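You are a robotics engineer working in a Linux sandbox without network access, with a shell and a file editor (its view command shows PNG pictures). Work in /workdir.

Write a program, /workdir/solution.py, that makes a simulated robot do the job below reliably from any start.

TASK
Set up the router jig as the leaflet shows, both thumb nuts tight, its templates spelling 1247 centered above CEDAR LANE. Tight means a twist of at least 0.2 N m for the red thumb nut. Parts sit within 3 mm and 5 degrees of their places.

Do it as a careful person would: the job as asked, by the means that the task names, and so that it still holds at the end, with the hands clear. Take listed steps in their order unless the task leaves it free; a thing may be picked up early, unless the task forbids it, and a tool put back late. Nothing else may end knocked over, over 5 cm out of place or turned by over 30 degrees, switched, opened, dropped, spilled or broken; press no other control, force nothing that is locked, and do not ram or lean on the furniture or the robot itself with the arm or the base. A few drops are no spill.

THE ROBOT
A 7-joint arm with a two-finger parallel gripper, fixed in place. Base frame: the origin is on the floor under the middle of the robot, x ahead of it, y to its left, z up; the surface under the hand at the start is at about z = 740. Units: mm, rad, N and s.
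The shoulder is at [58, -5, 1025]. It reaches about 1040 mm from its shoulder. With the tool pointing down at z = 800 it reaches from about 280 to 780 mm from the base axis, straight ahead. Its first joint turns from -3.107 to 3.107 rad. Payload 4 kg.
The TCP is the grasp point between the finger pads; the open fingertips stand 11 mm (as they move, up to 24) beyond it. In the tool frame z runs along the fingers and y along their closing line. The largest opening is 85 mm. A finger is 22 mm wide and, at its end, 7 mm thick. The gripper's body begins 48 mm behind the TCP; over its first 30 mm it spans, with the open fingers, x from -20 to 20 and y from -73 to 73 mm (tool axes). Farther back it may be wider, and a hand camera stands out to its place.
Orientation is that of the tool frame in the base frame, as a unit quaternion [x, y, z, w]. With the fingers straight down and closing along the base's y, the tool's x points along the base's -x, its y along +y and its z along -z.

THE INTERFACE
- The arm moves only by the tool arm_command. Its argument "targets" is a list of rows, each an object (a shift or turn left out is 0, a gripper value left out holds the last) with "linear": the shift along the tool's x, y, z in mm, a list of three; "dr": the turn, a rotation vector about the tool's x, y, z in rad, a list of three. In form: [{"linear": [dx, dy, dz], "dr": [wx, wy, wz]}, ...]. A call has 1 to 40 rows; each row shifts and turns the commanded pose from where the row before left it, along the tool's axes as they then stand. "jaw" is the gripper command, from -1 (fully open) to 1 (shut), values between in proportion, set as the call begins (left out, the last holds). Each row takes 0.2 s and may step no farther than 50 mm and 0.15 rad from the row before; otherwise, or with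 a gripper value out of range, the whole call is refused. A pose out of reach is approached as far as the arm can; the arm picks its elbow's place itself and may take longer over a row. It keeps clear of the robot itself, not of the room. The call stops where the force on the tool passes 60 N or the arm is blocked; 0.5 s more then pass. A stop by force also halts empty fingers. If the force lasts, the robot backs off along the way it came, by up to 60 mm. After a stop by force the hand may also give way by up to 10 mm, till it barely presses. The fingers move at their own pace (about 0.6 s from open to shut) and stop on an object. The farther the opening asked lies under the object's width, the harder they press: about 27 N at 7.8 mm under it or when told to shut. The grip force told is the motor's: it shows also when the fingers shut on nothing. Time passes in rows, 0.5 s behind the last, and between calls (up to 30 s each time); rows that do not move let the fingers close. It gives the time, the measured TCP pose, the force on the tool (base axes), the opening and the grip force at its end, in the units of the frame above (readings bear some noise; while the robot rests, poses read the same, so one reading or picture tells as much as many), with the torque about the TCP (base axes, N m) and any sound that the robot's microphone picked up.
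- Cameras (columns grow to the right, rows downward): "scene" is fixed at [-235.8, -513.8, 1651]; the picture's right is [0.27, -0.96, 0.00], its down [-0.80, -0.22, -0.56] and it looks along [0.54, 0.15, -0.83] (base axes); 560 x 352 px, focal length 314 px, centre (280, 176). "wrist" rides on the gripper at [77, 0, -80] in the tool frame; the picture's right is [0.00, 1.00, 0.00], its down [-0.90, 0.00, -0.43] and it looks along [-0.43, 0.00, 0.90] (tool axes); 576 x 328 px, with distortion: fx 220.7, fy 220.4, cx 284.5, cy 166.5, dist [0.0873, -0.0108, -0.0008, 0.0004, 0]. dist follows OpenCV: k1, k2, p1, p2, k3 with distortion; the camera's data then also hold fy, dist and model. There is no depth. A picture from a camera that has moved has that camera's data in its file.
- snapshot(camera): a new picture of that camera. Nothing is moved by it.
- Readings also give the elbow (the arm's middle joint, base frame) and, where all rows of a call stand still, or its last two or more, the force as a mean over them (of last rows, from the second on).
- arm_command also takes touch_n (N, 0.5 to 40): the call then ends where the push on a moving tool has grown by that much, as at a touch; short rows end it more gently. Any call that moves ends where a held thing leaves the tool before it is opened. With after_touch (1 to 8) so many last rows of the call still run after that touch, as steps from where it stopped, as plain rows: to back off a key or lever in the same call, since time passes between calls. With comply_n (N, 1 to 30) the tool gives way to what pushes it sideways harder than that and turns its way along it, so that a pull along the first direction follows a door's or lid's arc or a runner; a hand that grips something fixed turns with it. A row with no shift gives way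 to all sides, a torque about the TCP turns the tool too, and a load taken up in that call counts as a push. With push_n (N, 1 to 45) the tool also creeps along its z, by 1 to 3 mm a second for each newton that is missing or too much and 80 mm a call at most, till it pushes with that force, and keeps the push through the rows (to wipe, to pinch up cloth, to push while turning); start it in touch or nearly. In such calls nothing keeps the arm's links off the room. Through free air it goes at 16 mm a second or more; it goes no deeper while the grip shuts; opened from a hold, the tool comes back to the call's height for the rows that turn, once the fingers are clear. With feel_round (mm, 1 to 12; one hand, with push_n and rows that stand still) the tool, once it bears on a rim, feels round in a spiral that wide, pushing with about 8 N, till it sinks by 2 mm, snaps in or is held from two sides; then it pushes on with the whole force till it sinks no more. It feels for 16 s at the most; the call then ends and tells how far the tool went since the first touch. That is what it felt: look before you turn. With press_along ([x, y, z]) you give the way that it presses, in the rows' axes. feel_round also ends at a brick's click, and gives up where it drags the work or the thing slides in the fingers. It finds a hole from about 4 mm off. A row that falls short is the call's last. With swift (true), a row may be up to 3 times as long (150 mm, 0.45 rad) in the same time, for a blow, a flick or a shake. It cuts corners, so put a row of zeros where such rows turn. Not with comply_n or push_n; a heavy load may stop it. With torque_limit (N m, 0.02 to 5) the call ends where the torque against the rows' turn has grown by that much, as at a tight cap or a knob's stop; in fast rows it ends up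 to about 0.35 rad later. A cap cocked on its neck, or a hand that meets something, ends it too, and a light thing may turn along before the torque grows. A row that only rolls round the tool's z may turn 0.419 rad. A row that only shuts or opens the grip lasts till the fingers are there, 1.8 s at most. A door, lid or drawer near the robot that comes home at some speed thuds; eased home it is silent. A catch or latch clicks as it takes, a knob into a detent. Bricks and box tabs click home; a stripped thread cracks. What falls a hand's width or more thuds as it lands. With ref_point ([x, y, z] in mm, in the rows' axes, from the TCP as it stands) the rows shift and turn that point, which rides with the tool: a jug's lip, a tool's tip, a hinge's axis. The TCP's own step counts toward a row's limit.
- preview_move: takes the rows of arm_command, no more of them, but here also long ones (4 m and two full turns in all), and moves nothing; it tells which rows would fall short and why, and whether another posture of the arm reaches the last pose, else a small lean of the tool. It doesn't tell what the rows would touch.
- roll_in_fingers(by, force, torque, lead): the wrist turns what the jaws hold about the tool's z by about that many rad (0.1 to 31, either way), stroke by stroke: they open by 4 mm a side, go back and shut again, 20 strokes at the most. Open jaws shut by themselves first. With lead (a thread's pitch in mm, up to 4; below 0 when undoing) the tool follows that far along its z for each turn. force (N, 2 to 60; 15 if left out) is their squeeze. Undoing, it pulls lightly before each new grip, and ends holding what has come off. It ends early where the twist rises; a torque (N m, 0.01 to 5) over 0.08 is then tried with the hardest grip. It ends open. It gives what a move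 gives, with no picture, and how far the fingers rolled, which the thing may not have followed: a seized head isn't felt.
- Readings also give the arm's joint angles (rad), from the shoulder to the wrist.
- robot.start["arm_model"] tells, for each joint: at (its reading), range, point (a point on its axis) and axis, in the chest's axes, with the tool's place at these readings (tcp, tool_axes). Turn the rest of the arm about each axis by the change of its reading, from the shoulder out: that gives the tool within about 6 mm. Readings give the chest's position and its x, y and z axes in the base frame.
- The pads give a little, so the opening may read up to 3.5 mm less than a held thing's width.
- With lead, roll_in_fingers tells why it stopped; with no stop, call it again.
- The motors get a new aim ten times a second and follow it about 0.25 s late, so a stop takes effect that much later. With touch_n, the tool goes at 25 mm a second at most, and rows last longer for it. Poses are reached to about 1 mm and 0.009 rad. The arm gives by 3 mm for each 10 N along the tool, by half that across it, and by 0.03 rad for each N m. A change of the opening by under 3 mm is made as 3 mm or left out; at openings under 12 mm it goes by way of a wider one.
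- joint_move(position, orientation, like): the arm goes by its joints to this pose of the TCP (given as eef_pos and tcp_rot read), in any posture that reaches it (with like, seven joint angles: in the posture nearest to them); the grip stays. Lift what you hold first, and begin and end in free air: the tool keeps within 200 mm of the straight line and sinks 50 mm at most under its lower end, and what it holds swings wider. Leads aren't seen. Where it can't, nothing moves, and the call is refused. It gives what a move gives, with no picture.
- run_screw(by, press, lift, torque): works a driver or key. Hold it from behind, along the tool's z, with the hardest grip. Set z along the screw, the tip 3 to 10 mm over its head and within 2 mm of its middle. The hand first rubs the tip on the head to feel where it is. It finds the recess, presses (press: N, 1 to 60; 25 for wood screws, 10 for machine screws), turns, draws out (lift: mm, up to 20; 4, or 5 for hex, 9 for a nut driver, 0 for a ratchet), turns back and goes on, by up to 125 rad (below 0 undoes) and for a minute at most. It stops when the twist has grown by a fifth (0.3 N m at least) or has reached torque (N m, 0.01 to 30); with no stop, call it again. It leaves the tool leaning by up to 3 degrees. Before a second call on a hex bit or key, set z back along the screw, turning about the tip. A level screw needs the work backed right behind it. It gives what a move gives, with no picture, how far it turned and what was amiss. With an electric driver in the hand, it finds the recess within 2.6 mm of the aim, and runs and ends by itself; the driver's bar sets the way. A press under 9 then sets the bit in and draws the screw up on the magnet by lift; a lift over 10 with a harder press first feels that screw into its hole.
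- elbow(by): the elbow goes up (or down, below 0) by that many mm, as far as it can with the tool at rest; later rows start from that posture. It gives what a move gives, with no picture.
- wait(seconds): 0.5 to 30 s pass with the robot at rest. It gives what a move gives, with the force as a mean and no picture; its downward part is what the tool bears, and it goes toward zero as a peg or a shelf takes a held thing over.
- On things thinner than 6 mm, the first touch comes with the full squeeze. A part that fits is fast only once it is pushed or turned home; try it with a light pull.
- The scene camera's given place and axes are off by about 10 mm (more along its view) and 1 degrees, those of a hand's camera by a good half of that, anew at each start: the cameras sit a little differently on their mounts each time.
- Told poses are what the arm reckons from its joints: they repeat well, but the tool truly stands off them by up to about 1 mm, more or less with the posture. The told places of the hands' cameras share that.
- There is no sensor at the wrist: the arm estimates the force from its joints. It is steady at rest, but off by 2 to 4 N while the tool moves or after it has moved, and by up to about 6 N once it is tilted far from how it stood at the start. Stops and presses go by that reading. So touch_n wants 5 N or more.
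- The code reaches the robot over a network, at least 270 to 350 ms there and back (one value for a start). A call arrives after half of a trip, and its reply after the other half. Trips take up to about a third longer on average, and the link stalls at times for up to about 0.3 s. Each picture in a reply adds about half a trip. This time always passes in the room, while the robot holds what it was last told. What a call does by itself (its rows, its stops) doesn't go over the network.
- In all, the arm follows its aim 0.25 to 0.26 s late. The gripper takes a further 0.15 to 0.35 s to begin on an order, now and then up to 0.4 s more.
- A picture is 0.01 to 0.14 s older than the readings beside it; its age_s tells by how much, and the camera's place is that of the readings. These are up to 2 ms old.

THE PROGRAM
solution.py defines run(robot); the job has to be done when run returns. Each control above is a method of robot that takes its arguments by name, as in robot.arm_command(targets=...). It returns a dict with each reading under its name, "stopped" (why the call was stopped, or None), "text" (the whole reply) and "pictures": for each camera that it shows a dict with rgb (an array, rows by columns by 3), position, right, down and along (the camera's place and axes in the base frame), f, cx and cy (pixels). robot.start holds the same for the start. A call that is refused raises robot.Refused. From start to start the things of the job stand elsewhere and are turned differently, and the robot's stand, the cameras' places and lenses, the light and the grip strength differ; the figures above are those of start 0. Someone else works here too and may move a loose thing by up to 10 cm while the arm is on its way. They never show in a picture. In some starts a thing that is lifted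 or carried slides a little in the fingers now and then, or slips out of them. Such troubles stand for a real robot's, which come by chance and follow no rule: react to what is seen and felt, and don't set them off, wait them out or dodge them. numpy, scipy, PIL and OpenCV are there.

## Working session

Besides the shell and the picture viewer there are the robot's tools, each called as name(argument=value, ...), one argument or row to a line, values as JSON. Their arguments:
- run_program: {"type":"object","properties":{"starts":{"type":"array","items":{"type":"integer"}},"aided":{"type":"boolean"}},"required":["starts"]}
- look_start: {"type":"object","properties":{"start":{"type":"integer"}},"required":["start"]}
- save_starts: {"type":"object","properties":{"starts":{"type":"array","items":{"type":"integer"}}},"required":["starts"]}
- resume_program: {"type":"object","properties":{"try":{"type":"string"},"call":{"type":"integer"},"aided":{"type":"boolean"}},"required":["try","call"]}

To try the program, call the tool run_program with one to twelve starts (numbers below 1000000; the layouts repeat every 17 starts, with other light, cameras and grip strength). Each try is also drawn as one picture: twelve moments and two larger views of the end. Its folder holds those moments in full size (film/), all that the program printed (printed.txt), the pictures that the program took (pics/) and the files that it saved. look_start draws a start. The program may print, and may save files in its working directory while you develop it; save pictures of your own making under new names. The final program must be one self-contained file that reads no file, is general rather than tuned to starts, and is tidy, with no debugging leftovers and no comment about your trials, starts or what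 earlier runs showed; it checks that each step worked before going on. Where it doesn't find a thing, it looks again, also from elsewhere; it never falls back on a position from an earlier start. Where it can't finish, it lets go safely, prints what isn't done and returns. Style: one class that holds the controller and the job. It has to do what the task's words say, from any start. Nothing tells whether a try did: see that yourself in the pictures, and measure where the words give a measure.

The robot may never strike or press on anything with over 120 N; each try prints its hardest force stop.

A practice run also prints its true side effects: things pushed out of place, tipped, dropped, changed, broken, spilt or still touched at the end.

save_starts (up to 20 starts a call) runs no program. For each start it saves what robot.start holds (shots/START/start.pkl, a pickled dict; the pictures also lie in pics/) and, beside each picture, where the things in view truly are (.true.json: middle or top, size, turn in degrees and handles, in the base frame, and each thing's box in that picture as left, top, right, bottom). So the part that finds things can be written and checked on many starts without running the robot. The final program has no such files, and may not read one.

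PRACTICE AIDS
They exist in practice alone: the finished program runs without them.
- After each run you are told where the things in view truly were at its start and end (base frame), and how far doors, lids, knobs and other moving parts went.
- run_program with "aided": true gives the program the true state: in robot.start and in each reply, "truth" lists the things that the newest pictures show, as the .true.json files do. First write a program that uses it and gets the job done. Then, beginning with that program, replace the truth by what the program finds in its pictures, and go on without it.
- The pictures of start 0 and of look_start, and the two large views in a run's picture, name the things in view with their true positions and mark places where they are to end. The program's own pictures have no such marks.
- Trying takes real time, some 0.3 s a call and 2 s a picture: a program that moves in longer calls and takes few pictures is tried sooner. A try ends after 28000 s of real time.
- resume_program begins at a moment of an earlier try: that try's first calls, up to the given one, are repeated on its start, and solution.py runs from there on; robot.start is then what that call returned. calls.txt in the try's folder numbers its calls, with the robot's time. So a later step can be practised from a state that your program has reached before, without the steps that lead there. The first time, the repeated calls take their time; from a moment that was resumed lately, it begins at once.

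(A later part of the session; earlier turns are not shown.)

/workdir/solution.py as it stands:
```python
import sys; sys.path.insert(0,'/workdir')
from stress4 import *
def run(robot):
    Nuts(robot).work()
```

run_program(
  starts=[313,314,315,316,317,318,319,320,321,322],
)

```text
start 313: the program ran to its end; ended at 1056 s after 475 calls; force stops 0; side effects: none; picture: runs/038_start313/film.png
truly, at the start (base frame, mm): router jig bed middle [397.0, -428.0, 775.0], turned -135.0 degrees; narrow pin rail middle [235.0, -247.0, 764.0], turned -137.0 degrees; wide pin rail middle [269.0, -285.0, 764.0], turned -137.0 degrees; narrow pin rail middle [304.0, -323.0, 764.0], turned -137.0 degrees; clamp bar middle [731.0, -240.0, 752.0], turned -172.0 degrees; clamp bar middle [194.0, -713.0, 753.0], turned 139.0 degrees; number one template middle [592.0, -87.0, 753.0], turned -90.0 degrees; number two template middle [116.0, -565.0, 753.0], turned -131.0 degrees; number four template middle [482.0, -96.0, 753.0], turned -135.0 degrees; number seven template middle [40.0, -686.0, 753.0], turned 139.0 degrees; letter c template middle [15.0, -556.0, 753.0], turned -131.0 degrees; letter e template middle [612.0, 4.0, 751.0], turned 170.0 degrees; letter d template middle [179.0, -620.0, 753.0], turned -131.0 degrees; letter a template middle [598.0, -212.0, 753.0], turned -135.0 degrees; letter r template middle [55.0, -511.0, 753.0], turned -131.0 degrees; letter l template middle [524.0, -53.0, 753.0], turned -135.0 degrees
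truly, at the end (base frame, mm): router jig bed middle [396.0, -428.0, 775.0], turned -135.0 degrees; narrow pin rail middle [354.0, -385.0, 787.0], turned -135.0 degrees; wide pin rail middle [396.0, -428.0, 787.0], turned -135.0 degrees; narrow pin rail middle [439.0, -471.0, 787.0], turned -135.0 degrees; clamp bar middle [542.0, -283.0, 794.0], turned -135.0 degrees; clamp bar middle [251.0, -573.0, 794.0], turned -135.0 degrees; number one template middle [592.0, -87.0, 753.0], turned -90.0 degrees; number two template middle [116.0, -565.0, 753.0], turned -131.0 degrees; number four template middle [482.0, -96.0, 753.0], turned -135.0 degrees; number seven template middle [40.0, -686.0, 753.0], turned 139.0 degrees; letter c template middle [15.0, -556.0, 753.0], turned -131.0 degrees; letter e template middle [612.0, 4.0, 751.0], turned 170.0 degrees; letter d template middle [179.0, -620.0, 753.0], turned -131.0 degrees; letter a template middle [598.0, -212.0, 753.0], turned -135.0 degrees; letter r template middle [55.0, -511.0, 753.0], turned -131.0 degrees; letter l template middle [524.0, -53.0, 753.0], turned -135.0 degrees
The jig is set up: 1247 above CEDAR LANE, both nuts tight.

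start 314: the program ran to its end; ended at 1008 s after 465 calls; force stops 0; side effects: none; picture: runs/038_start314/film.png
truly, at the start (base frame, mm): router jig bed middle [432.0, -322.0, 775.0], turned -135.0 degrees; narrow pin rail middle [259.0, -172.0, 764.0], turned -136.0 degrees; wide pin rail middle [295.0, -209.0, 764.0], turned -136.0 degrees; narrow pin rail middle [330.0, -246.0, 764.0], turned -136.0 degrees; clamp bar middle [785.0, -89.0, 753.0], turned -55.0 degrees; clamp bar middle [240.0, -632.0, 753.0], turned 136.0 degrees; number one template middle [617.0, -5.0, 753.0], turned -135.0 degrees; number two template middle [170.0, -480.0, 753.0], turned -134.0 degrees; number four template middle [501.0, 14.0, 753.0], turned 123.0 degrees; number seven template middle [86.0, -566.0, 753.0], turned -134.0 degrees; letter c template middle [69.0, -466.0, 753.0], turned -134.0 degrees; letter e template middle [590.0, 166.0, 750.0], turned -158.0 degrees; letter d template middle [214.0, -581.0, 753.0], turned -59.0 degrees; letter a template middle [634.0, -106.0, 753.0], turned -135.0 degrees; letter r template middle [72.0, -386.0, 751.0], turned -37.0 degrees; letter l template middle [574.0, 79.0, 753.0], turned -170.0 degrees
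truly, at the end (base frame, mm): router jig bed middle [432.0, -322.0, 775.0], turned -135.0 degrees; narrow pin rail middle [390.0, -279.0, 787.0], turned -135.0 degrees; wide pin rail middle [432.0, -322.0, 787.0], turned -135.0 degrees; narrow pin rail middle [474.0, -364.0, 787.0], turned -135.0 degrees; clamp bar middle [288.0, -467.0, 794.0], turned -135.0 degrees; number two template middle [170.0, -480.0, 753.0], turned -134.0 degrees; number four template middle [501.0, 14.0, 753.0], turned 123.0 degrees; number seven template middle [86.0, -566.0, 753.0], turned -134.0 degrees; letter c template middle [69.0, -466.0, 753.0], turned -134.0 degrees; letter e template middle [590.0, 166.0, 750.0], turned -158.0 degrees; letter d template middle [214.0, -581.0, 753.0], turned -59.0 degrees; letter r template middle [72.0, -386.0, 751.0], turned -37.0 degrees; letter l template middle [574.0, 79.0, 753.0], turned -170.0 degrees; letter a template middle [128.0, -523.0, 753.0], turned -134.0 degrees; letter e template middle [-7.0, -499.0, 753.0], turned -61.0 degrees; red thumb nut middle [287.0, -467.0, 812.0], turned -38.0 degrees
The jig is set up: 1247 above CEDAR LANE, both nuts tight.

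start 315: the program ran to its end; ended at 794 s after 412 calls; force stops 0; side effects: none; picture: runs/038_start315/film.png
truly, at the start (base frame, mm): router jig bed middle [326.0, -428.0, 775.0], turned -135.0 degrees; narrow pin rail middle [140.0, -270.0, 764.0], turned -134.0 degrees; wide pin rail middle [177.0, -305.0, 764.0], turned -134.0 degrees; narrow pin rail middle [214.0, -340.0, 764.0], turned -134.0 degrees; clamp bar middle [621.0, -221.0, 753.0], turned 135.0 degrees; clamp bar middle [174.0, -720.0, 752.0], turned 95.0 degrees; number one template middle [511.0, -111.0, 753.0], turned -135.0 degrees; number two template middle [51.0, -571.0, 753.0], turned -135.0 degrees; number four template middle [411.0, -96.0, 753.0], turned -135.0 degrees; number seven template middle [-33.0, -655.0, 753.0], turned -135.0 degrees; letter c template middle [-49.0, -555.0, 753.0], turned -135.0 degrees; letter e template middle [496.0, -11.0, 753.0], turned -135.0 degrees; letter d template middle [72.0, -788.0, 753.0], turned 41.0 degrees; letter a template middle [527.0, -212.0, 753.0], turned -135.0 degrees; letter r template middle [-31.0, -497.0, 753.0], turned 37.0 degrees; letter l template middle [417.0, -10.0, 751.0], turned -116.0 degrees
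truly, at the end (base frame, mm): router jig bed middle [326.0, -428.0, 775.0], turned -135.0 degrees; narrow pin rail middle [284.0, -385.0, 787.0], turned -135.0 degrees; wide pin rail middle [326.0, -429.0, 787.0], turned -135.0 degrees; narrow pin rail middle [368.0, -471.0, 787.0], turned -135.0 degrees; clamp bar middle [471.0, -283.0, 794.0], turned 45.0 degrees; clamp bar middle [181.0, -573.0, 794.0], turned -135.0 degrees; number one template middle [511.0, -111.0, 753.0], turned -135.0 degrees; number two template middle [51.0, -571.0, 753.0], turned -135.0 degrees; number four template middle [411.0, -96.0, 753.0], turned -135.0 degrees; number seven template middle [-33.0, -655.0, 753.0], turned -135.0 degrees; letter c template middle [-49.0, -555.0, 753.0], turned -135.0 degrees; letter e template middle [496.0, -11.0, 753.0], turned -135.0 degrees; letter d template middle [72.0, -788.0, 753.0], turned 41.0 degrees; letter a template middle [529.0, -210.0, 753.0], turned -130.0 degrees; letter r template middle [-31.0, -497.0, 753.0], turned 37.0 degrees; letter l template middle [417.0, -10.0, 751.0], turned -116.0 degrees
Stopped, as the fingers met something. Not done: thumb nut, thumb nut.

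start 316: the program ran to its end; ended at 1337 s after 550 calls; force stops 0; side effects: none; picture: runs/038_start316/film.png
truly, at the start (base frame, mm): router jig bed middle [432.0, -393.0, 775.0], turned -135.0 degrees; narrow pin rail middle [279.0, -218.0, 764.0], turned -137.0 degrees; wide pin rail middle [314.0, -256.0, 764.0], turned -137.0 degrees; narrow pin rail middle [348.0, -293.0, 764.0], turned -137.0 degrees; clamp bar middle [774.0, -191.0, 752.0], turned -100.0 degrees; clamp bar middle [260.0, -693.0, 753.0], turned 156.0 degrees; number one template middle [617.0, -76.0, 753.0], turned -135.0 degrees; number two template middle [174.0, -539.0, 753.0], turned 126.0 degrees; number four template middle [473.0, -23.0, 750.0], turned 160.0 degrees; number seven template middle [73.0, -620.0, 753.0], turned -135.0 degrees; letter c template middle [57.0, -520.0, 753.0], turned -135.0 degrees; letter e template middle [613.0, 73.0, 751.0], turned 124.0 degrees; letter d template middle [216.0, -594.0, 753.0], turned -135.0 degrees; letter a template middle [634.0, -177.0, 753.0], turned -135.0 degrees; letter r template middle [100.0, -477.0, 753.0], turned -135.0 degrees; letter l template middle [559.0, -18.0, 753.0], turned -135.0 degrees
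truly, at the end (base frame, mm): router jig bed middle [432.0, -392.0, 775.0], turned -136.0 degrees; narrow pin rail middle [390.0, -350.0, 787.0], turned -136.0 degrees; wide pin rail middle [431.0, -392.0, 787.0], turned -136.0 degrees; narrow pin rail middle [473.0, -435.0, 787.0], turned -136.0 degrees; clamp bar middle [579.0, -249.0, 794.0], turned -136.0 degrees; clamp bar middle [285.0, -535.0, 794.0], turned -136.0 degrees; number one template middle [617.0, -76.0, 753.0], turned -135.0 degrees; number two template middle [174.0, -539.0, 753.0], turned 126.0 degrees; number four template middle [473.0, -23.0, 750.0], turned 160.0 degrees; number seven template middle [73.0, -620.0, 753.0], turned -135.0 degrees; letter c template middle [57.0, -520.0, 753.0], turned -135.0 degrees; letter e template middle [613.0, 73.0, 751.0], turned 124.0 degrees; letter d template middle [216.0, -594.0, 753.0], turned -135.0 degrees; letter a template middle [634.0, -177.0, 753.0], turned -135.0 degrees; letter r template middle [100.0, -477.0, 753.0], turned -135.0 degrees; letter l template middle [559.0, -18.0, 753.0], turned -135.0 degrees
Stopped, as the fingers met something. Not done: thumb nut.

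start 317: the program ran to its end; ended at 1672 s after 692 calls; force stops 0; side effects: none; picture: runs/038_start317/film.png
truly, at the start (base frame, mm): router jig bed middle [483.0, 78.0, 775.0], turned -90.0 degrees; narrow pin rail middle [248.0, 78.0, 764.0], turned -90.0 degrees; wide pin rail middle [299.0, 78.0, 764.0], turned -90.0 degrees; narrow pin rail middle [350.0, 78.0, 764.0], turned -90.0 degrees; clamp bar middle [578.0, 414.0, 751.0], turned -7.0 degrees; clamp bar middle [554.0, -282.0, 753.0], turned -179.0 degrees; number one template middle [390.0, 433.0, 753.0], turned -90.0 degrees; number two template middle [352.0, -218.0, 753.0], turned 167.0 degrees; number four template middle [281.0, 369.0, 753.0], turned 55.0 degrees; number seven template middle [398.0, -344.0, 753.0], turned -89.0 degrees; letter c template middle [316.0, -285.0, 753.0], turned -89.0 degrees; letter e template middle [274.0, 527.0, 753.0], turned -163.0 degrees; letter d template middle [480.0, -223.0, 753.0], turned -89.0 degrees; letter a template middle [518.0, 523.0, 753.0], turned 177.0 degrees; letter r template middle [285.0, -222.0, 753.0], turned 176.0 degrees; letter l template middle [308.0, 433.0, 753.0], turned -90.0 degrees
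truly, at the end (base frame, mm): router jig bed middle [483.0, 78.0, 775.0], turned -90.0 degrees; narrow pin rail middle [423.0, 78.0, 787.0], turned -90.0 degrees; wide pin rail middle [483.0, 79.0, 787.0], turned -90.0 degrees; narrow pin rail middle [543.0, 79.0, 787.0], turned -90.0 degrees; clamp bar middle [483.0, 284.0, 794.0], turned -90.0 degrees; clamp bar middle [483.0, -126.0, 794.0], turned -90.0 degrees; number one template middle [390.0, 433.0, 753.0], turned -90.0 degrees; number two template middle [352.0, -218.0, 753.0], turned 167.0 degrees; number four template middle [281.0, 369.0, 753.0], turned 55.0 degrees; number seven template middle [398.0, -344.0, 753.0], turned -89.0 degrees; letter c template middle [316.0, -285.0, 753.0], turned -89.0 degrees; letter e template middle [274.0, 527.0, 753.0], turned -163.0 degrees; letter d template middle [480.0, -223.0, 753.0], turned -89.0 degrees; letter a template middle [518.0, 523.0, 753.0], turned 177.0 degrees; letter r template middle [285.0, -222.0, 753.0], turned 176.0 degrees; letter l template middle [308.0, 433.0, 753.0], turned -90.0 degrees
The jig is set up: 1247 above CEDAR LANE, both nuts tight.

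start 318: the program ran to its end; ended at 1062 s after 426 calls; force stops 0; side effects: none; picture: runs/038_start318/film.png
truly, at the start (base frame, mm): router jig bed middle [483.0, -22.0, 775.0], turned -90.0 degrees; narrow pin rail middle [258.0, -36.0, 764.0], turned -90.0 degrees; wide pin rail middle [308.0, -36.0, 764.0], turned -90.0 degrees; narrow pin rail middle [360.0, -36.0, 764.0], turned -90.0 degrees; clamp bar middle [560.0, 357.0, 753.0], turned -159.0 degrees; clamp bar middle [546.0, -377.0, 753.0], turned 180.0 degrees; number one template middle [390.0, 333.0, 753.0], turned -90.0 degrees; number two template middle [390.0, -317.0, 753.0], turned -90.0 degrees; number four template middle [304.0, 249.0, 753.0], turned -144.0 degrees; number seven template middle [390.0, -437.0, 753.0], turned -90.0 degrees; letter c template middle [308.0, -377.0, 753.0], turned -90.0 degrees; letter e template middle [308.0, 393.0, 753.0], turned -90.0 degrees; letter d template middle [473.0, -317.0, 753.0], turned -90.0 degrees; letter a template middle [473.0, 273.0, 753.0], turned -90.0 degrees; letter r template middle [291.0, -322.0, 753.0], turned 111.0 degrees; letter l template middle [308.0, 333.0, 753.0], turned -90.0 degrees
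truly, at the end (base frame, mm): router jig bed middle [483.0, -22.0, 775.0], turned -90.0 degrees; narrow pin rail middle [423.0, -22.0, 787.0], turned -90.0 degrees; wide pin rail middle [483.0, -21.0, 787.0], turned -90.0 degrees; narrow pin rail middle [543.0, -22.0, 787.0], turned -90.0 degrees; clamp bar middle [483.0, 183.0, 794.0], turned 90.0 degrees; clamp bar middle [484.0, -227.0, 794.0], turned -90.0 degrees; number one template middle [390.0, 333.0, 753.0], turned -90.0 degrees; number two template middle [390.0, -317.0, 753.0], turned -90.0 degrees; number four template middle [304.0, 249.0, 753.0], turned -144.0 degrees; number seven template middle [390.0, -437.0, 753.0], turned -90.0 degrees; letter c template middle [308.0, -377.0, 753.0], turned -90.0 degrees; letter d template middle [473.0, -317.0, 753.0], turned -90.0 degrees; letter a template middle [473.0, 273.0, 753.0], turned -90.0 degrees; letter r template middle [291.0, -322.0, 753.0], turned 111.0 degrees; letter l template middle [308.0, 333.0, 753.0], turned -90.0 degrees; letter a template middle [390.0, -377.0, 753.0], turned -90.0 degrees
The jig is set up: 1247 above CEDAR LANE, both nuts tight.

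start 319: the program ran to its end; ended at 840 s after 425 calls; force stops 0; side effects: none; picture: runs/038_start319/film.png
truly, at the start (base frame, mm): router jig bed middle [432.0, -322.0, 775.0], turned -135.0 degrees; narrow pin rail middle [261.0, -168.0, 764.0], turned -133.0 degrees; wide pin rail middle [298.0, -203.0, 764.0], turned -133.0 degrees; narrow pin rail middle [335.0, -238.0, 764.0], turned -133.0 degrees; clamp bar middle [799.0, -35.0, 752.0], turned 109.0 degrees; clamp bar middle [225.0, -617.0, 753.0], turned 135.0 degrees; number one template middle [617.0, -5.0, 753.0], turned -135.0 degrees; number two template middle [158.0, -465.0, 753.0], turned -135.0 degrees; number four template middle [499.0, 0.0, 753.0], turned -83.0 degrees; number seven template middle [78.0, -558.0, 753.0], turned 101.0 degrees; letter c template middle [98.0, -431.0, 753.0], turned -54.0 degrees; letter e template middle [602.0, 95.0, 753.0], turned -135.0 degrees; letter d template middle [179.0, -554.0, 753.0], turned 141.0 degrees; letter a template middle [652.0, -151.0, 753.0], turned -60.0 degrees; letter r template middle [64.0, -362.0, 750.0], turned -25.0 degrees; letter l template middle [559.0, 53.0, 753.0], turned -135.0 degrees
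truly, at the end (base frame, mm): router jig bed middle [432.0, -322.0, 775.0], turned -135.0 degrees; narrow pin rail middle [390.0, -279.0, 787.0], turned -135.0 degrees; wide pin rail middle [431.0, -322.0, 787.0], turned -135.0 degrees; narrow pin rail middle [474.0, -365.0, 787.0], turned -135.0 degrees; clamp bar middle [287.0, -467.0, 794.0], turned 45.0 degrees; clamp bar middle [577.0, -177.0, 794.0], turned -135.0 degrees; number one template middle [617.0, -5.0, 753.0], turned -135.0 degrees; number two template middle [158.0, -465.0, 753.0], turned -135.0 degrees; number four template middle [499.0, 0.0, 753.0], turned -83.0 degrees; number seven template middle [78.0, -558.0, 753.0], turned 101.0 degrees; letter c template middle [98.0, -431.0, 753.0], turned -54.0 degrees; letter e template middle [602.0, 95.0, 753.0], turned -135.0 degrees; letter d template middle [179.0, -554.0, 753.0], turned 141.0 degrees; letter a template middle [652.0, -152.0, 753.0], turned -59.0 degrees; letter r template middle [64.0, -362.0, 750.0], turned -25.0 degrees; letter l template middle [559.0, 53.0, 753.0], turned -135.0 degrees
Stopped, as the fingers met something. Not done: thumb nut, thumb nut.

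start 320: the program ran to its end; ended at 1159 s after 522 calls; force stops 0; side effects: none; picture: runs/038_start320/film.png
truly, at the start (base frame, mm): router jig bed middle [467.0, -357.0, 775.0], turned -135.0 degrees; narrow pin rail middle [312.0, -179.0, 764.0], turned -134.0 degrees; wide pin rail middle [349.0, -215.0, 764.0], turned -134.0 degrees; narrow pin rail middle [385.0, -250.0, 764.0], turned -134.0 degrees; clamp bar middle [763.0, -151.0, 753.0], turned 135.0 degrees; clamp bar middle [222.0, -713.0, 753.0], turned -67.0 degrees; number one template middle [653.0, -40.0, 753.0], turned -135.0 degrees; number two template middle [193.0, -500.0, 753.0], turned -135.0 degrees; number four template middle [552.0, -25.0, 753.0], turned -135.0 degrees; number seven template middle [108.0, -585.0, 753.0], turned -135.0 degrees; letter c template middle [93.0, -484.0, 753.0], turned -135.0 degrees; letter e template middle [625.0, 86.0, 753.0], turned -129.0 degrees; letter d template middle [233.0, -564.0, 753.0], turned 89.0 degrees; letter a template middle [669.0, -142.0, 753.0], turned -135.0 degrees; letter r template middle [135.0, -442.0, 753.0], turned -135.0 degrees; letter l template middle [595.0, 18.0, 753.0], turned -135.0 degrees
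truly, at the end (base frame, mm): router jig bed middle [467.0, -357.0, 775.0], turned -135.0 degrees; narrow pin rail middle [426.0, -315.0, 787.0], turned -135.0 degrees; wide pin rail middle [467.0, -357.0, 787.0], turned -135.0 degrees; narrow pin rail middle [510.0, -399.0, 787.0], turned -135.0 degrees; clamp bar middle [613.0, -213.0, 794.0], turned 45.0 degrees; clamp bar middle [323.0, -501.0, 794.0], turned 45.0 degrees; number one template middle [653.0, -40.0, 753.0], turned -135.0 degrees; number two template middle [193.0, -500.0, 753.0], turned -135.0 degrees; number four template middle [552.0, -25.0, 753.0], turned -135.0 degrees; number seven template middle [108.0, -585.0, 753.0], turned -135.0 degrees; letter c template middle [93.0, -484.0, 753.0], turned -135.0 degrees; letter e template middle [625.0, 86.0, 753.0], turned -129.0 degrees; letter a template middle [674.0, -135.0, 753.0], turned -117.0 degrees; letter r template middle [135.0, -442.0, 753.0], turned -135.0 degrees; letter l template middle [595.0, 18.0, 753.0], turned -135.0 degrees; letter a template middle [150.0, -542.0, 753.0], turned -135.0 degrees
Stopped, as the fingers met something. Not done: thumb nut, thumb nut.

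start 321: the program ran to its end; ended at 1479 s after 637 calls; force stops 0; side effects: none; picture: runs/038_start321/film.png
truly, at the start (base frame, mm): router jig bed middle [467.0, -357.0, 775.0], turned -135.0 degrees; narrow pin rail middle [289.0, -204.0, 764.0], turned -133.0 degrees; wide pin rail middle [326.0, -239.0, 764.0], turned -133.0 degrees; narrow pin rail middle [363.0, -274.0, 764.0], turned -133.0 degrees; clamp bar middle [852.0, -101.0, 753.0], turned 149.0 degrees; clamp bar middle [238.0, -711.0, 753.0], turned -64.0 degrees; number one template middle [668.0, -38.0, 753.0], turned -133.0 degrees; number two template middle [311.0, -616.0, 753.0], turned -79.0 degrees; number four template middle [541.0, -6.0, 753.0], turned 166.0 degrees; number seven template middle [101.0, -587.0, 753.0], turned -134.0 degrees; letter c template middle [83.0, -487.0, 753.0], turned -134.0 degrees; letter e template middle [611.0, 108.0, 750.0], turned 56.0 degrees; letter d template middle [203.0, -603.0, 753.0], turned -24.0 degrees; letter a template middle [677.0, -152.0, 753.0], turned -54.0 degrees; letter r template middle [124.0, -444.0, 753.0], turned -134.0 degrees; letter l template middle [608.0, 18.0, 753.0], turned -133.0 degrees
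truly, at the end (base frame, mm): router jig bed middle [467.0, -357.0, 775.0], turned -135.0 degrees; narrow pin rail middle [426.0, -315.0, 787.0], turned -135.0 degrees; wide pin rail middle [467.0, -357.0, 787.0], turned -135.0 degrees; narrow pin rail middle [509.0, -399.0, 787.0], turned -135.0 degrees; clamp bar middle [613.0, -212.0, 794.0], turned 45.0 degrees; clamp bar middle [323.0, -502.0, 794.0], turned 45.0 degrees; number one template middle [668.0, -38.0, 753.0], turned -133.0 degrees; number two template middle [311.0, -616.0, 753.0], turned -79.0 degrees; number four template middle [541.0, -6.0, 753.0], turned 166.0 degrees; number seven template middle [101.0, -587.0, 753.0], turned -134.0 degrees; letter c template middle [83.0, -487.0, 753.0], turned -134.0 degrees; letter e template middle [611.0, 108.0, 750.0], turned 56.0 degrees; letter d template middle [203.0, -603.0, 753.0], turned -24.0 degrees; letter a template middle [677.0, -152.0, 753.0], turned -54.0 degrees; letter r template middle [124.0, -444.0, 753.0], turned -134.0 degrees; letter l template middle [608.0, 18.0, 753.0], turned -133.0 degrees
The jig is set up: 1247 above CEDAR LANE, both nuts tight.

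start 322: the program ran to its end; ended at 1467 s after 624 calls; force stops 0; side effects: none; picture: runs/038_start322/film.png
truly, at the start (base frame, mm): router jig bed middle [538.0, -357.0, 775.0], turned -135.0 degrees; narrow pin rail middle [372.0, -191.0, 764.0], turned -135.0 degrees; wide pin rail middle [408.0, -227.0, 764.0], turned -135.0 degrees; narrow pin rail middle [510.0, -217.0, 762.0], turned -136.0 degrees; clamp bar middle [834.0, -151.0, 753.0], turned 135.0 degrees; clamp bar middle [369.0, -671.0, 749.0], turned 135.0 degrees; number one template middle [723.0, -40.0, 753.0], turned -135.0 degrees; number two template middle [264.0, -504.0, 753.0], turned -137.0 degrees; number four template middle [597.0, -44.0, 753.0], turned 46.0 degrees; number seven template middle [175.0, -609.0, 753.0], turned -138.0 degrees; letter c template middle [164.0, -486.0, 753.0], turned -137.0 degrees; letter e template middle [744.0, 89.0, 750.0], turned -148.0 degrees; letter d template middle [314.0, -586.0, 753.0], turned -64.0 degrees; letter a template middle [740.0, -142.0, 753.0], turned -135.0 degrees; letter r template middle [207.0, -445.0, 753.0], turned -137.0 degrees; letter l template middle [650.0, 69.0, 753.0], turned -117.0 degrees
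truly, at the end (base frame, mm): router jig bed middle [538.0, -357.0, 775.0], turned -135.0 degrees; narrow pin rail middle [496.0, -315.0, 787.0], turned -135.0 degrees; wide pin rail middle [538.0, -357.0, 787.0], turned -135.0 degrees; narrow pin rail middle [580.0, -400.0, 787.0], turned -135.0 degrees; clamp bar middle [683.0, -212.0, 794.0], turned 45.0 degrees; clamp bar middle [392.0, -502.0, 794.0], turned -134.0 degrees; number one template middle [723.0, -40.0, 753.0], turned -135.0 degrees; number two template middle [264.0, -504.0, 753.0], turned -137.0 degrees; number four template middle [597.0, -44.0, 753.0], turned 46.0 degrees; number seven template middle [175.0, -609.0, 753.0], turned -138.0 degrees; letter c template middle [164.0, -486.0, 753.0], turned -137.0 degrees; letter d template middle [314.0, -586.0, 753.0], turned -63.0 degrees; letter a template middle [740.0, -141.0, 753.0], turned -135.0 degrees; letter r template middle [207.0, -445.0, 753.0], turned -137.0 degrees; letter a template middle [220.0, -545.0, 753.0], turned -137.0 degrees; letter e template middle [122.0, -558.0, 753.0], turned -154.0 degrees
The jig is set up: 1247 above CEDAR LANE, both nuts tight.
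```

```bash
cd /workdir && cat > t59.py <<'X'
"""after each forced nut drop: where the nut was measured, and how many failures till the next drop/end"""
import glob,re,sys
for f in sorted(glob.glob('runs/%s_start*/log.txt'%sys.argv[1])):
    L=open(f).read().split('\n'); out=[]; c=0
    for i,l in enumerate(L):
        m=re.match(r' *#(\d+)',l)
        if m: c=int(m.group(1))
        if 'DROP' in l: out.append([c,None,0,0])
        if not out: continue
        if '< locate' in l and out[-1][1] is None:
            v=re.findall(r'-?[\d.]+',l); out[-1][1]='%.0f,%.0f,%.0f p%.0f r%.0f'%tuple(float(v[k]) for k in (0,1,2,4,5))
        if 'FAILED in approach' in l or 'FAILED in pick' in l or 'FAILED in locate' in l: out[-1][2]+=1
        if '> set_aside' in l: out[-1][3]+=1
    print(f[14:17],' | '.join('#%d %s f%d a%d'%tuple(o) for o in out),'DONE'*sum('NUTDONE' in l for l in L))
X
python3 t59.py 038; grep -h NUTDONE runs/038*/log.txt | awk '{printf "%s ", $4}'
```

```text
313 #202 -329,6,-14 p0 r-0 f0 a0 | #221 -245,-51,-23 p0 r-0 f0 a0 | #242 -245,-50,-22 p-0 r-0 f0 a0 | #263 -245,-52,-22 p-0 r-0 f0 a0 | #309 174,-101,-24 p0 r-0 f0 a0 | #328 321,-45,-13 p19 r0 f0 a0 | #348 179,-36,-31 p-0 r0 f0 a1 | #388 -12,-158,-31 p-0 r180 f1 a2 DONEDONE
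314 #197 -416,-9,-15 p-0 r-0 f0 a0 | #217 -421,-8,-15 p-0 r0 f0 a0 | #237 -398,4,-18 p89 r1 f0 a1 | #277 -156,-13,22 p59 r-2 f1 a1 | #356 291,-157,-15 p-0 r0 f0 a0 | #375 248,-51,-22 p10 r-0 f0 a0 | #395 197,-87,-9 p0 r-0 f0 a1 | #438 16,-178,-15 p-0 r0 f0 a0 DONEDONE
315 #195 -245,23,-22 p42 r0 f19 a0 
316 #258 -205,-0,42 p0 r-0 f0 a0 | #281 247,-4,-21 p52 r-1 f0 a1 | #319 -1,-160,-15 p0 r-0 f0 a0 | #338 62,-111,-27 p89 r179 f16 a0 DONE
317 #203 -414,-11,-15 p-0 r-0 f0 a0 | #223 -415,-10,-14 p-0 r-0 f0 a0 | #241 -246,-7,-39 p-0 r-180 f0 a3 | #321 -208,-27,-19 p-13 r-0 f1 a4 | #482 398,-0,-14 p0 r0 f0 a0 | #502 255,10,-21 p13 r-0 f0 a0 | #523 94,57,-83 p0 r0 f0 a3 | #602 -3,-175,-16 p90 r-13 f1 a2 DONEDONE
318 #212 -417,-9,-14 p-0 r-0 f0 a0 | #230 -250,10,-26 p89 r1 f0 a1 | #268 35,-249,-21 p11 r-0 f2 a0 | #317 -11,-160,-30 p0 r180 f1 a2 | #417 205,0,43 p-0 r0 f0 a0 DONEDONE
319 #213 -236,5,-25 p84 r-180 f19 a0 
320 #249 -416,-9,-14 p0 r0 f0 a0 | #267 -271,9,-30 p0 r-180 f0 a2 | #326 -151,-50,14 p90 r-4 f15 a0 
321 #216 -364,41,-14 p0 r0 f0 a0 | #237 -243,39,-39 p14 r180 f3 a2 | #334 -149,-115,-21 p45 r1 f0 a1 | #375 -10,-143,-15 p0 r-0 f0 a2 | #455 15,-182,-15 p0 r0 f0 a0 | #472 -123,-32,-21 p-0 r-0 f0 a0 | #491 61,-110,-21 p11 r0 f0 a0 | #510 31,-109,-38 p0 r-180 f3 a3 DONEDONE
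322 #303 -344,-2,-5 p0 r0 f0 a0 | #322 -244,8,-23 p-0 r0 f0 a0 | #341 -243,-1,-39 p-0 r-180 f4 a3 | #466 10,-200,-15 p-0 r-0 f0 a0 | #513 326,40,-19 p86 r-180 f0 a1 | #552 -9,-190,-15 p-0 r-0 f0 a0 | #571 -10,-188,-15 p-0 r0 f0 a0 | #591 -10,-187,-15 p-0 r0 f0 a0 DONEDONE
42.51 43.25 42.37 42.62 41.64 42.48 42.31 42.40 42.51 42.81 42.83 42.59 42.50 
```

```bash
cd /workdir; ls; wc -l job.py src/*.py; cat mk.sh; cat res.sh; cat t59.py | head -40
```

```text
__pycache__
an.py
cal1.pkl
cal1.py
cal2.py
cases
cases.py
chk.py
dev.py
dev_stub.py
e1.py
e2.py
e3.py
ed.py
final_034.py
geo.py
glyphs.pkl
harness.py
job.py
job_v1.py
job_v2.py
job_v3.py
lg.sh
lv.sh
m1.py
m2.py
m3.py
m4.py
mk.sh
mkset.py
p1.py
p2.py
p3.py
p4.py
pics
res.sh
runs
sc.py
sheet.py
shots
show.py
sm.sh
solution.py
src
src_v1
src_v2
src_v3
start0
stress.py
stress2.py
stress3.py
stress4.py
sv.py
t1.py
t10.py
t11.py
t12.py
t13.py
t14.py
t15.py
t16.py
t17.py
t18.py
t19.py
t2.py
t20.py
t21.py
t22.py
t23.py
t24.py
t25.py
t26.py
t27.py
t28.py
t29.py
t3.py
t30.py
t31.py
t32.py
t33.py
t34.py
t35.py
t36.py
t37.py
t38.py
t39.py
t4.py
t40.py
t41.py
t42.py
t43.py
t44.py
t45.py
t46.py
t47.py
t48.py
t49.py
t5.py
t50.py
t51.py
t52.py
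t53.py
t54.py
t55.py
t56.py
t57.py
t58.py
t59.py
t6.py
t7.py
t8.py
t9.py
tl.py
v
  1577 job.py
   460 src/a_head.py
    24 src/b_init.py
   418 src/c_vision.py
   272 src/d_move.py
   399 src/e_job.py
     4 src/z_run.py
  3154 total
cd /workdir; cat src/*.py > job.py
#!/bin/sh
# res.sh RUN CALL : stub that goes on with the first step whose place is empty
cat > solution.py <<X
import sys; sys.path.insert(0,'/workdir')
from harness import *
def run(robot):
    j=Dev.resume(robot,'$1',$2)
    steps=[s for s in j.steps() if s.kind!='thumb nut' or '$3'=='nut']
    todo=[s for s in steps if not any(gap(p.pose,j.jig@s.place)<8 and p.kind==s.kind for p in j.placed) and (not j.held or (s.kind,s.sign)==(j.held.kind,j.held.sign))]
    try: j.install(todo[0]); print('done',todo[0].kind,todo[0].sign)
    except Exception: traceback.print_exc(file=j.out); traceback.print_exc(limit=-2)
    j.checkpoint('end')
X
"""after each forced nut drop: where the nut was measured, and how many failures till the next drop/end"""
import glob,re,sys
for f in sorted(glob.glob('runs/%s_start*/log.txt'%sys.argv[1])):
    L=open(f).read().split('\n'); out=[]; c=0
    for i,l in enumerate(L):
        m=re.match(r' *#(\d+)',l)
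        if m: c=int(m.group(1))
        if 'DROP' in l: out.append([c,None,0,0])
        if not out: continue
        if '< locate' in l and out[-1][1] is None:
            v=re.findall(r'-?[\d.]+',l); out[-1][1]='%.0f,%.0f,%.0f p%.0f r%.0f'%tuple(float(v[k]) for k in (0,1,2,4,5))
        if 'FAILED in approach' in l or 'FAILED in pick' in l or 'FAILED in locate' in l: out[-1][2]+=1
        if '> set_aside' in l: out[-1][3]+=1
    print(f[14:17],' | '.join('#%d %s f%d a%d'%tuple(o) for o in out),'DONE'*sum('NUTDONE' in l for l in L))
```

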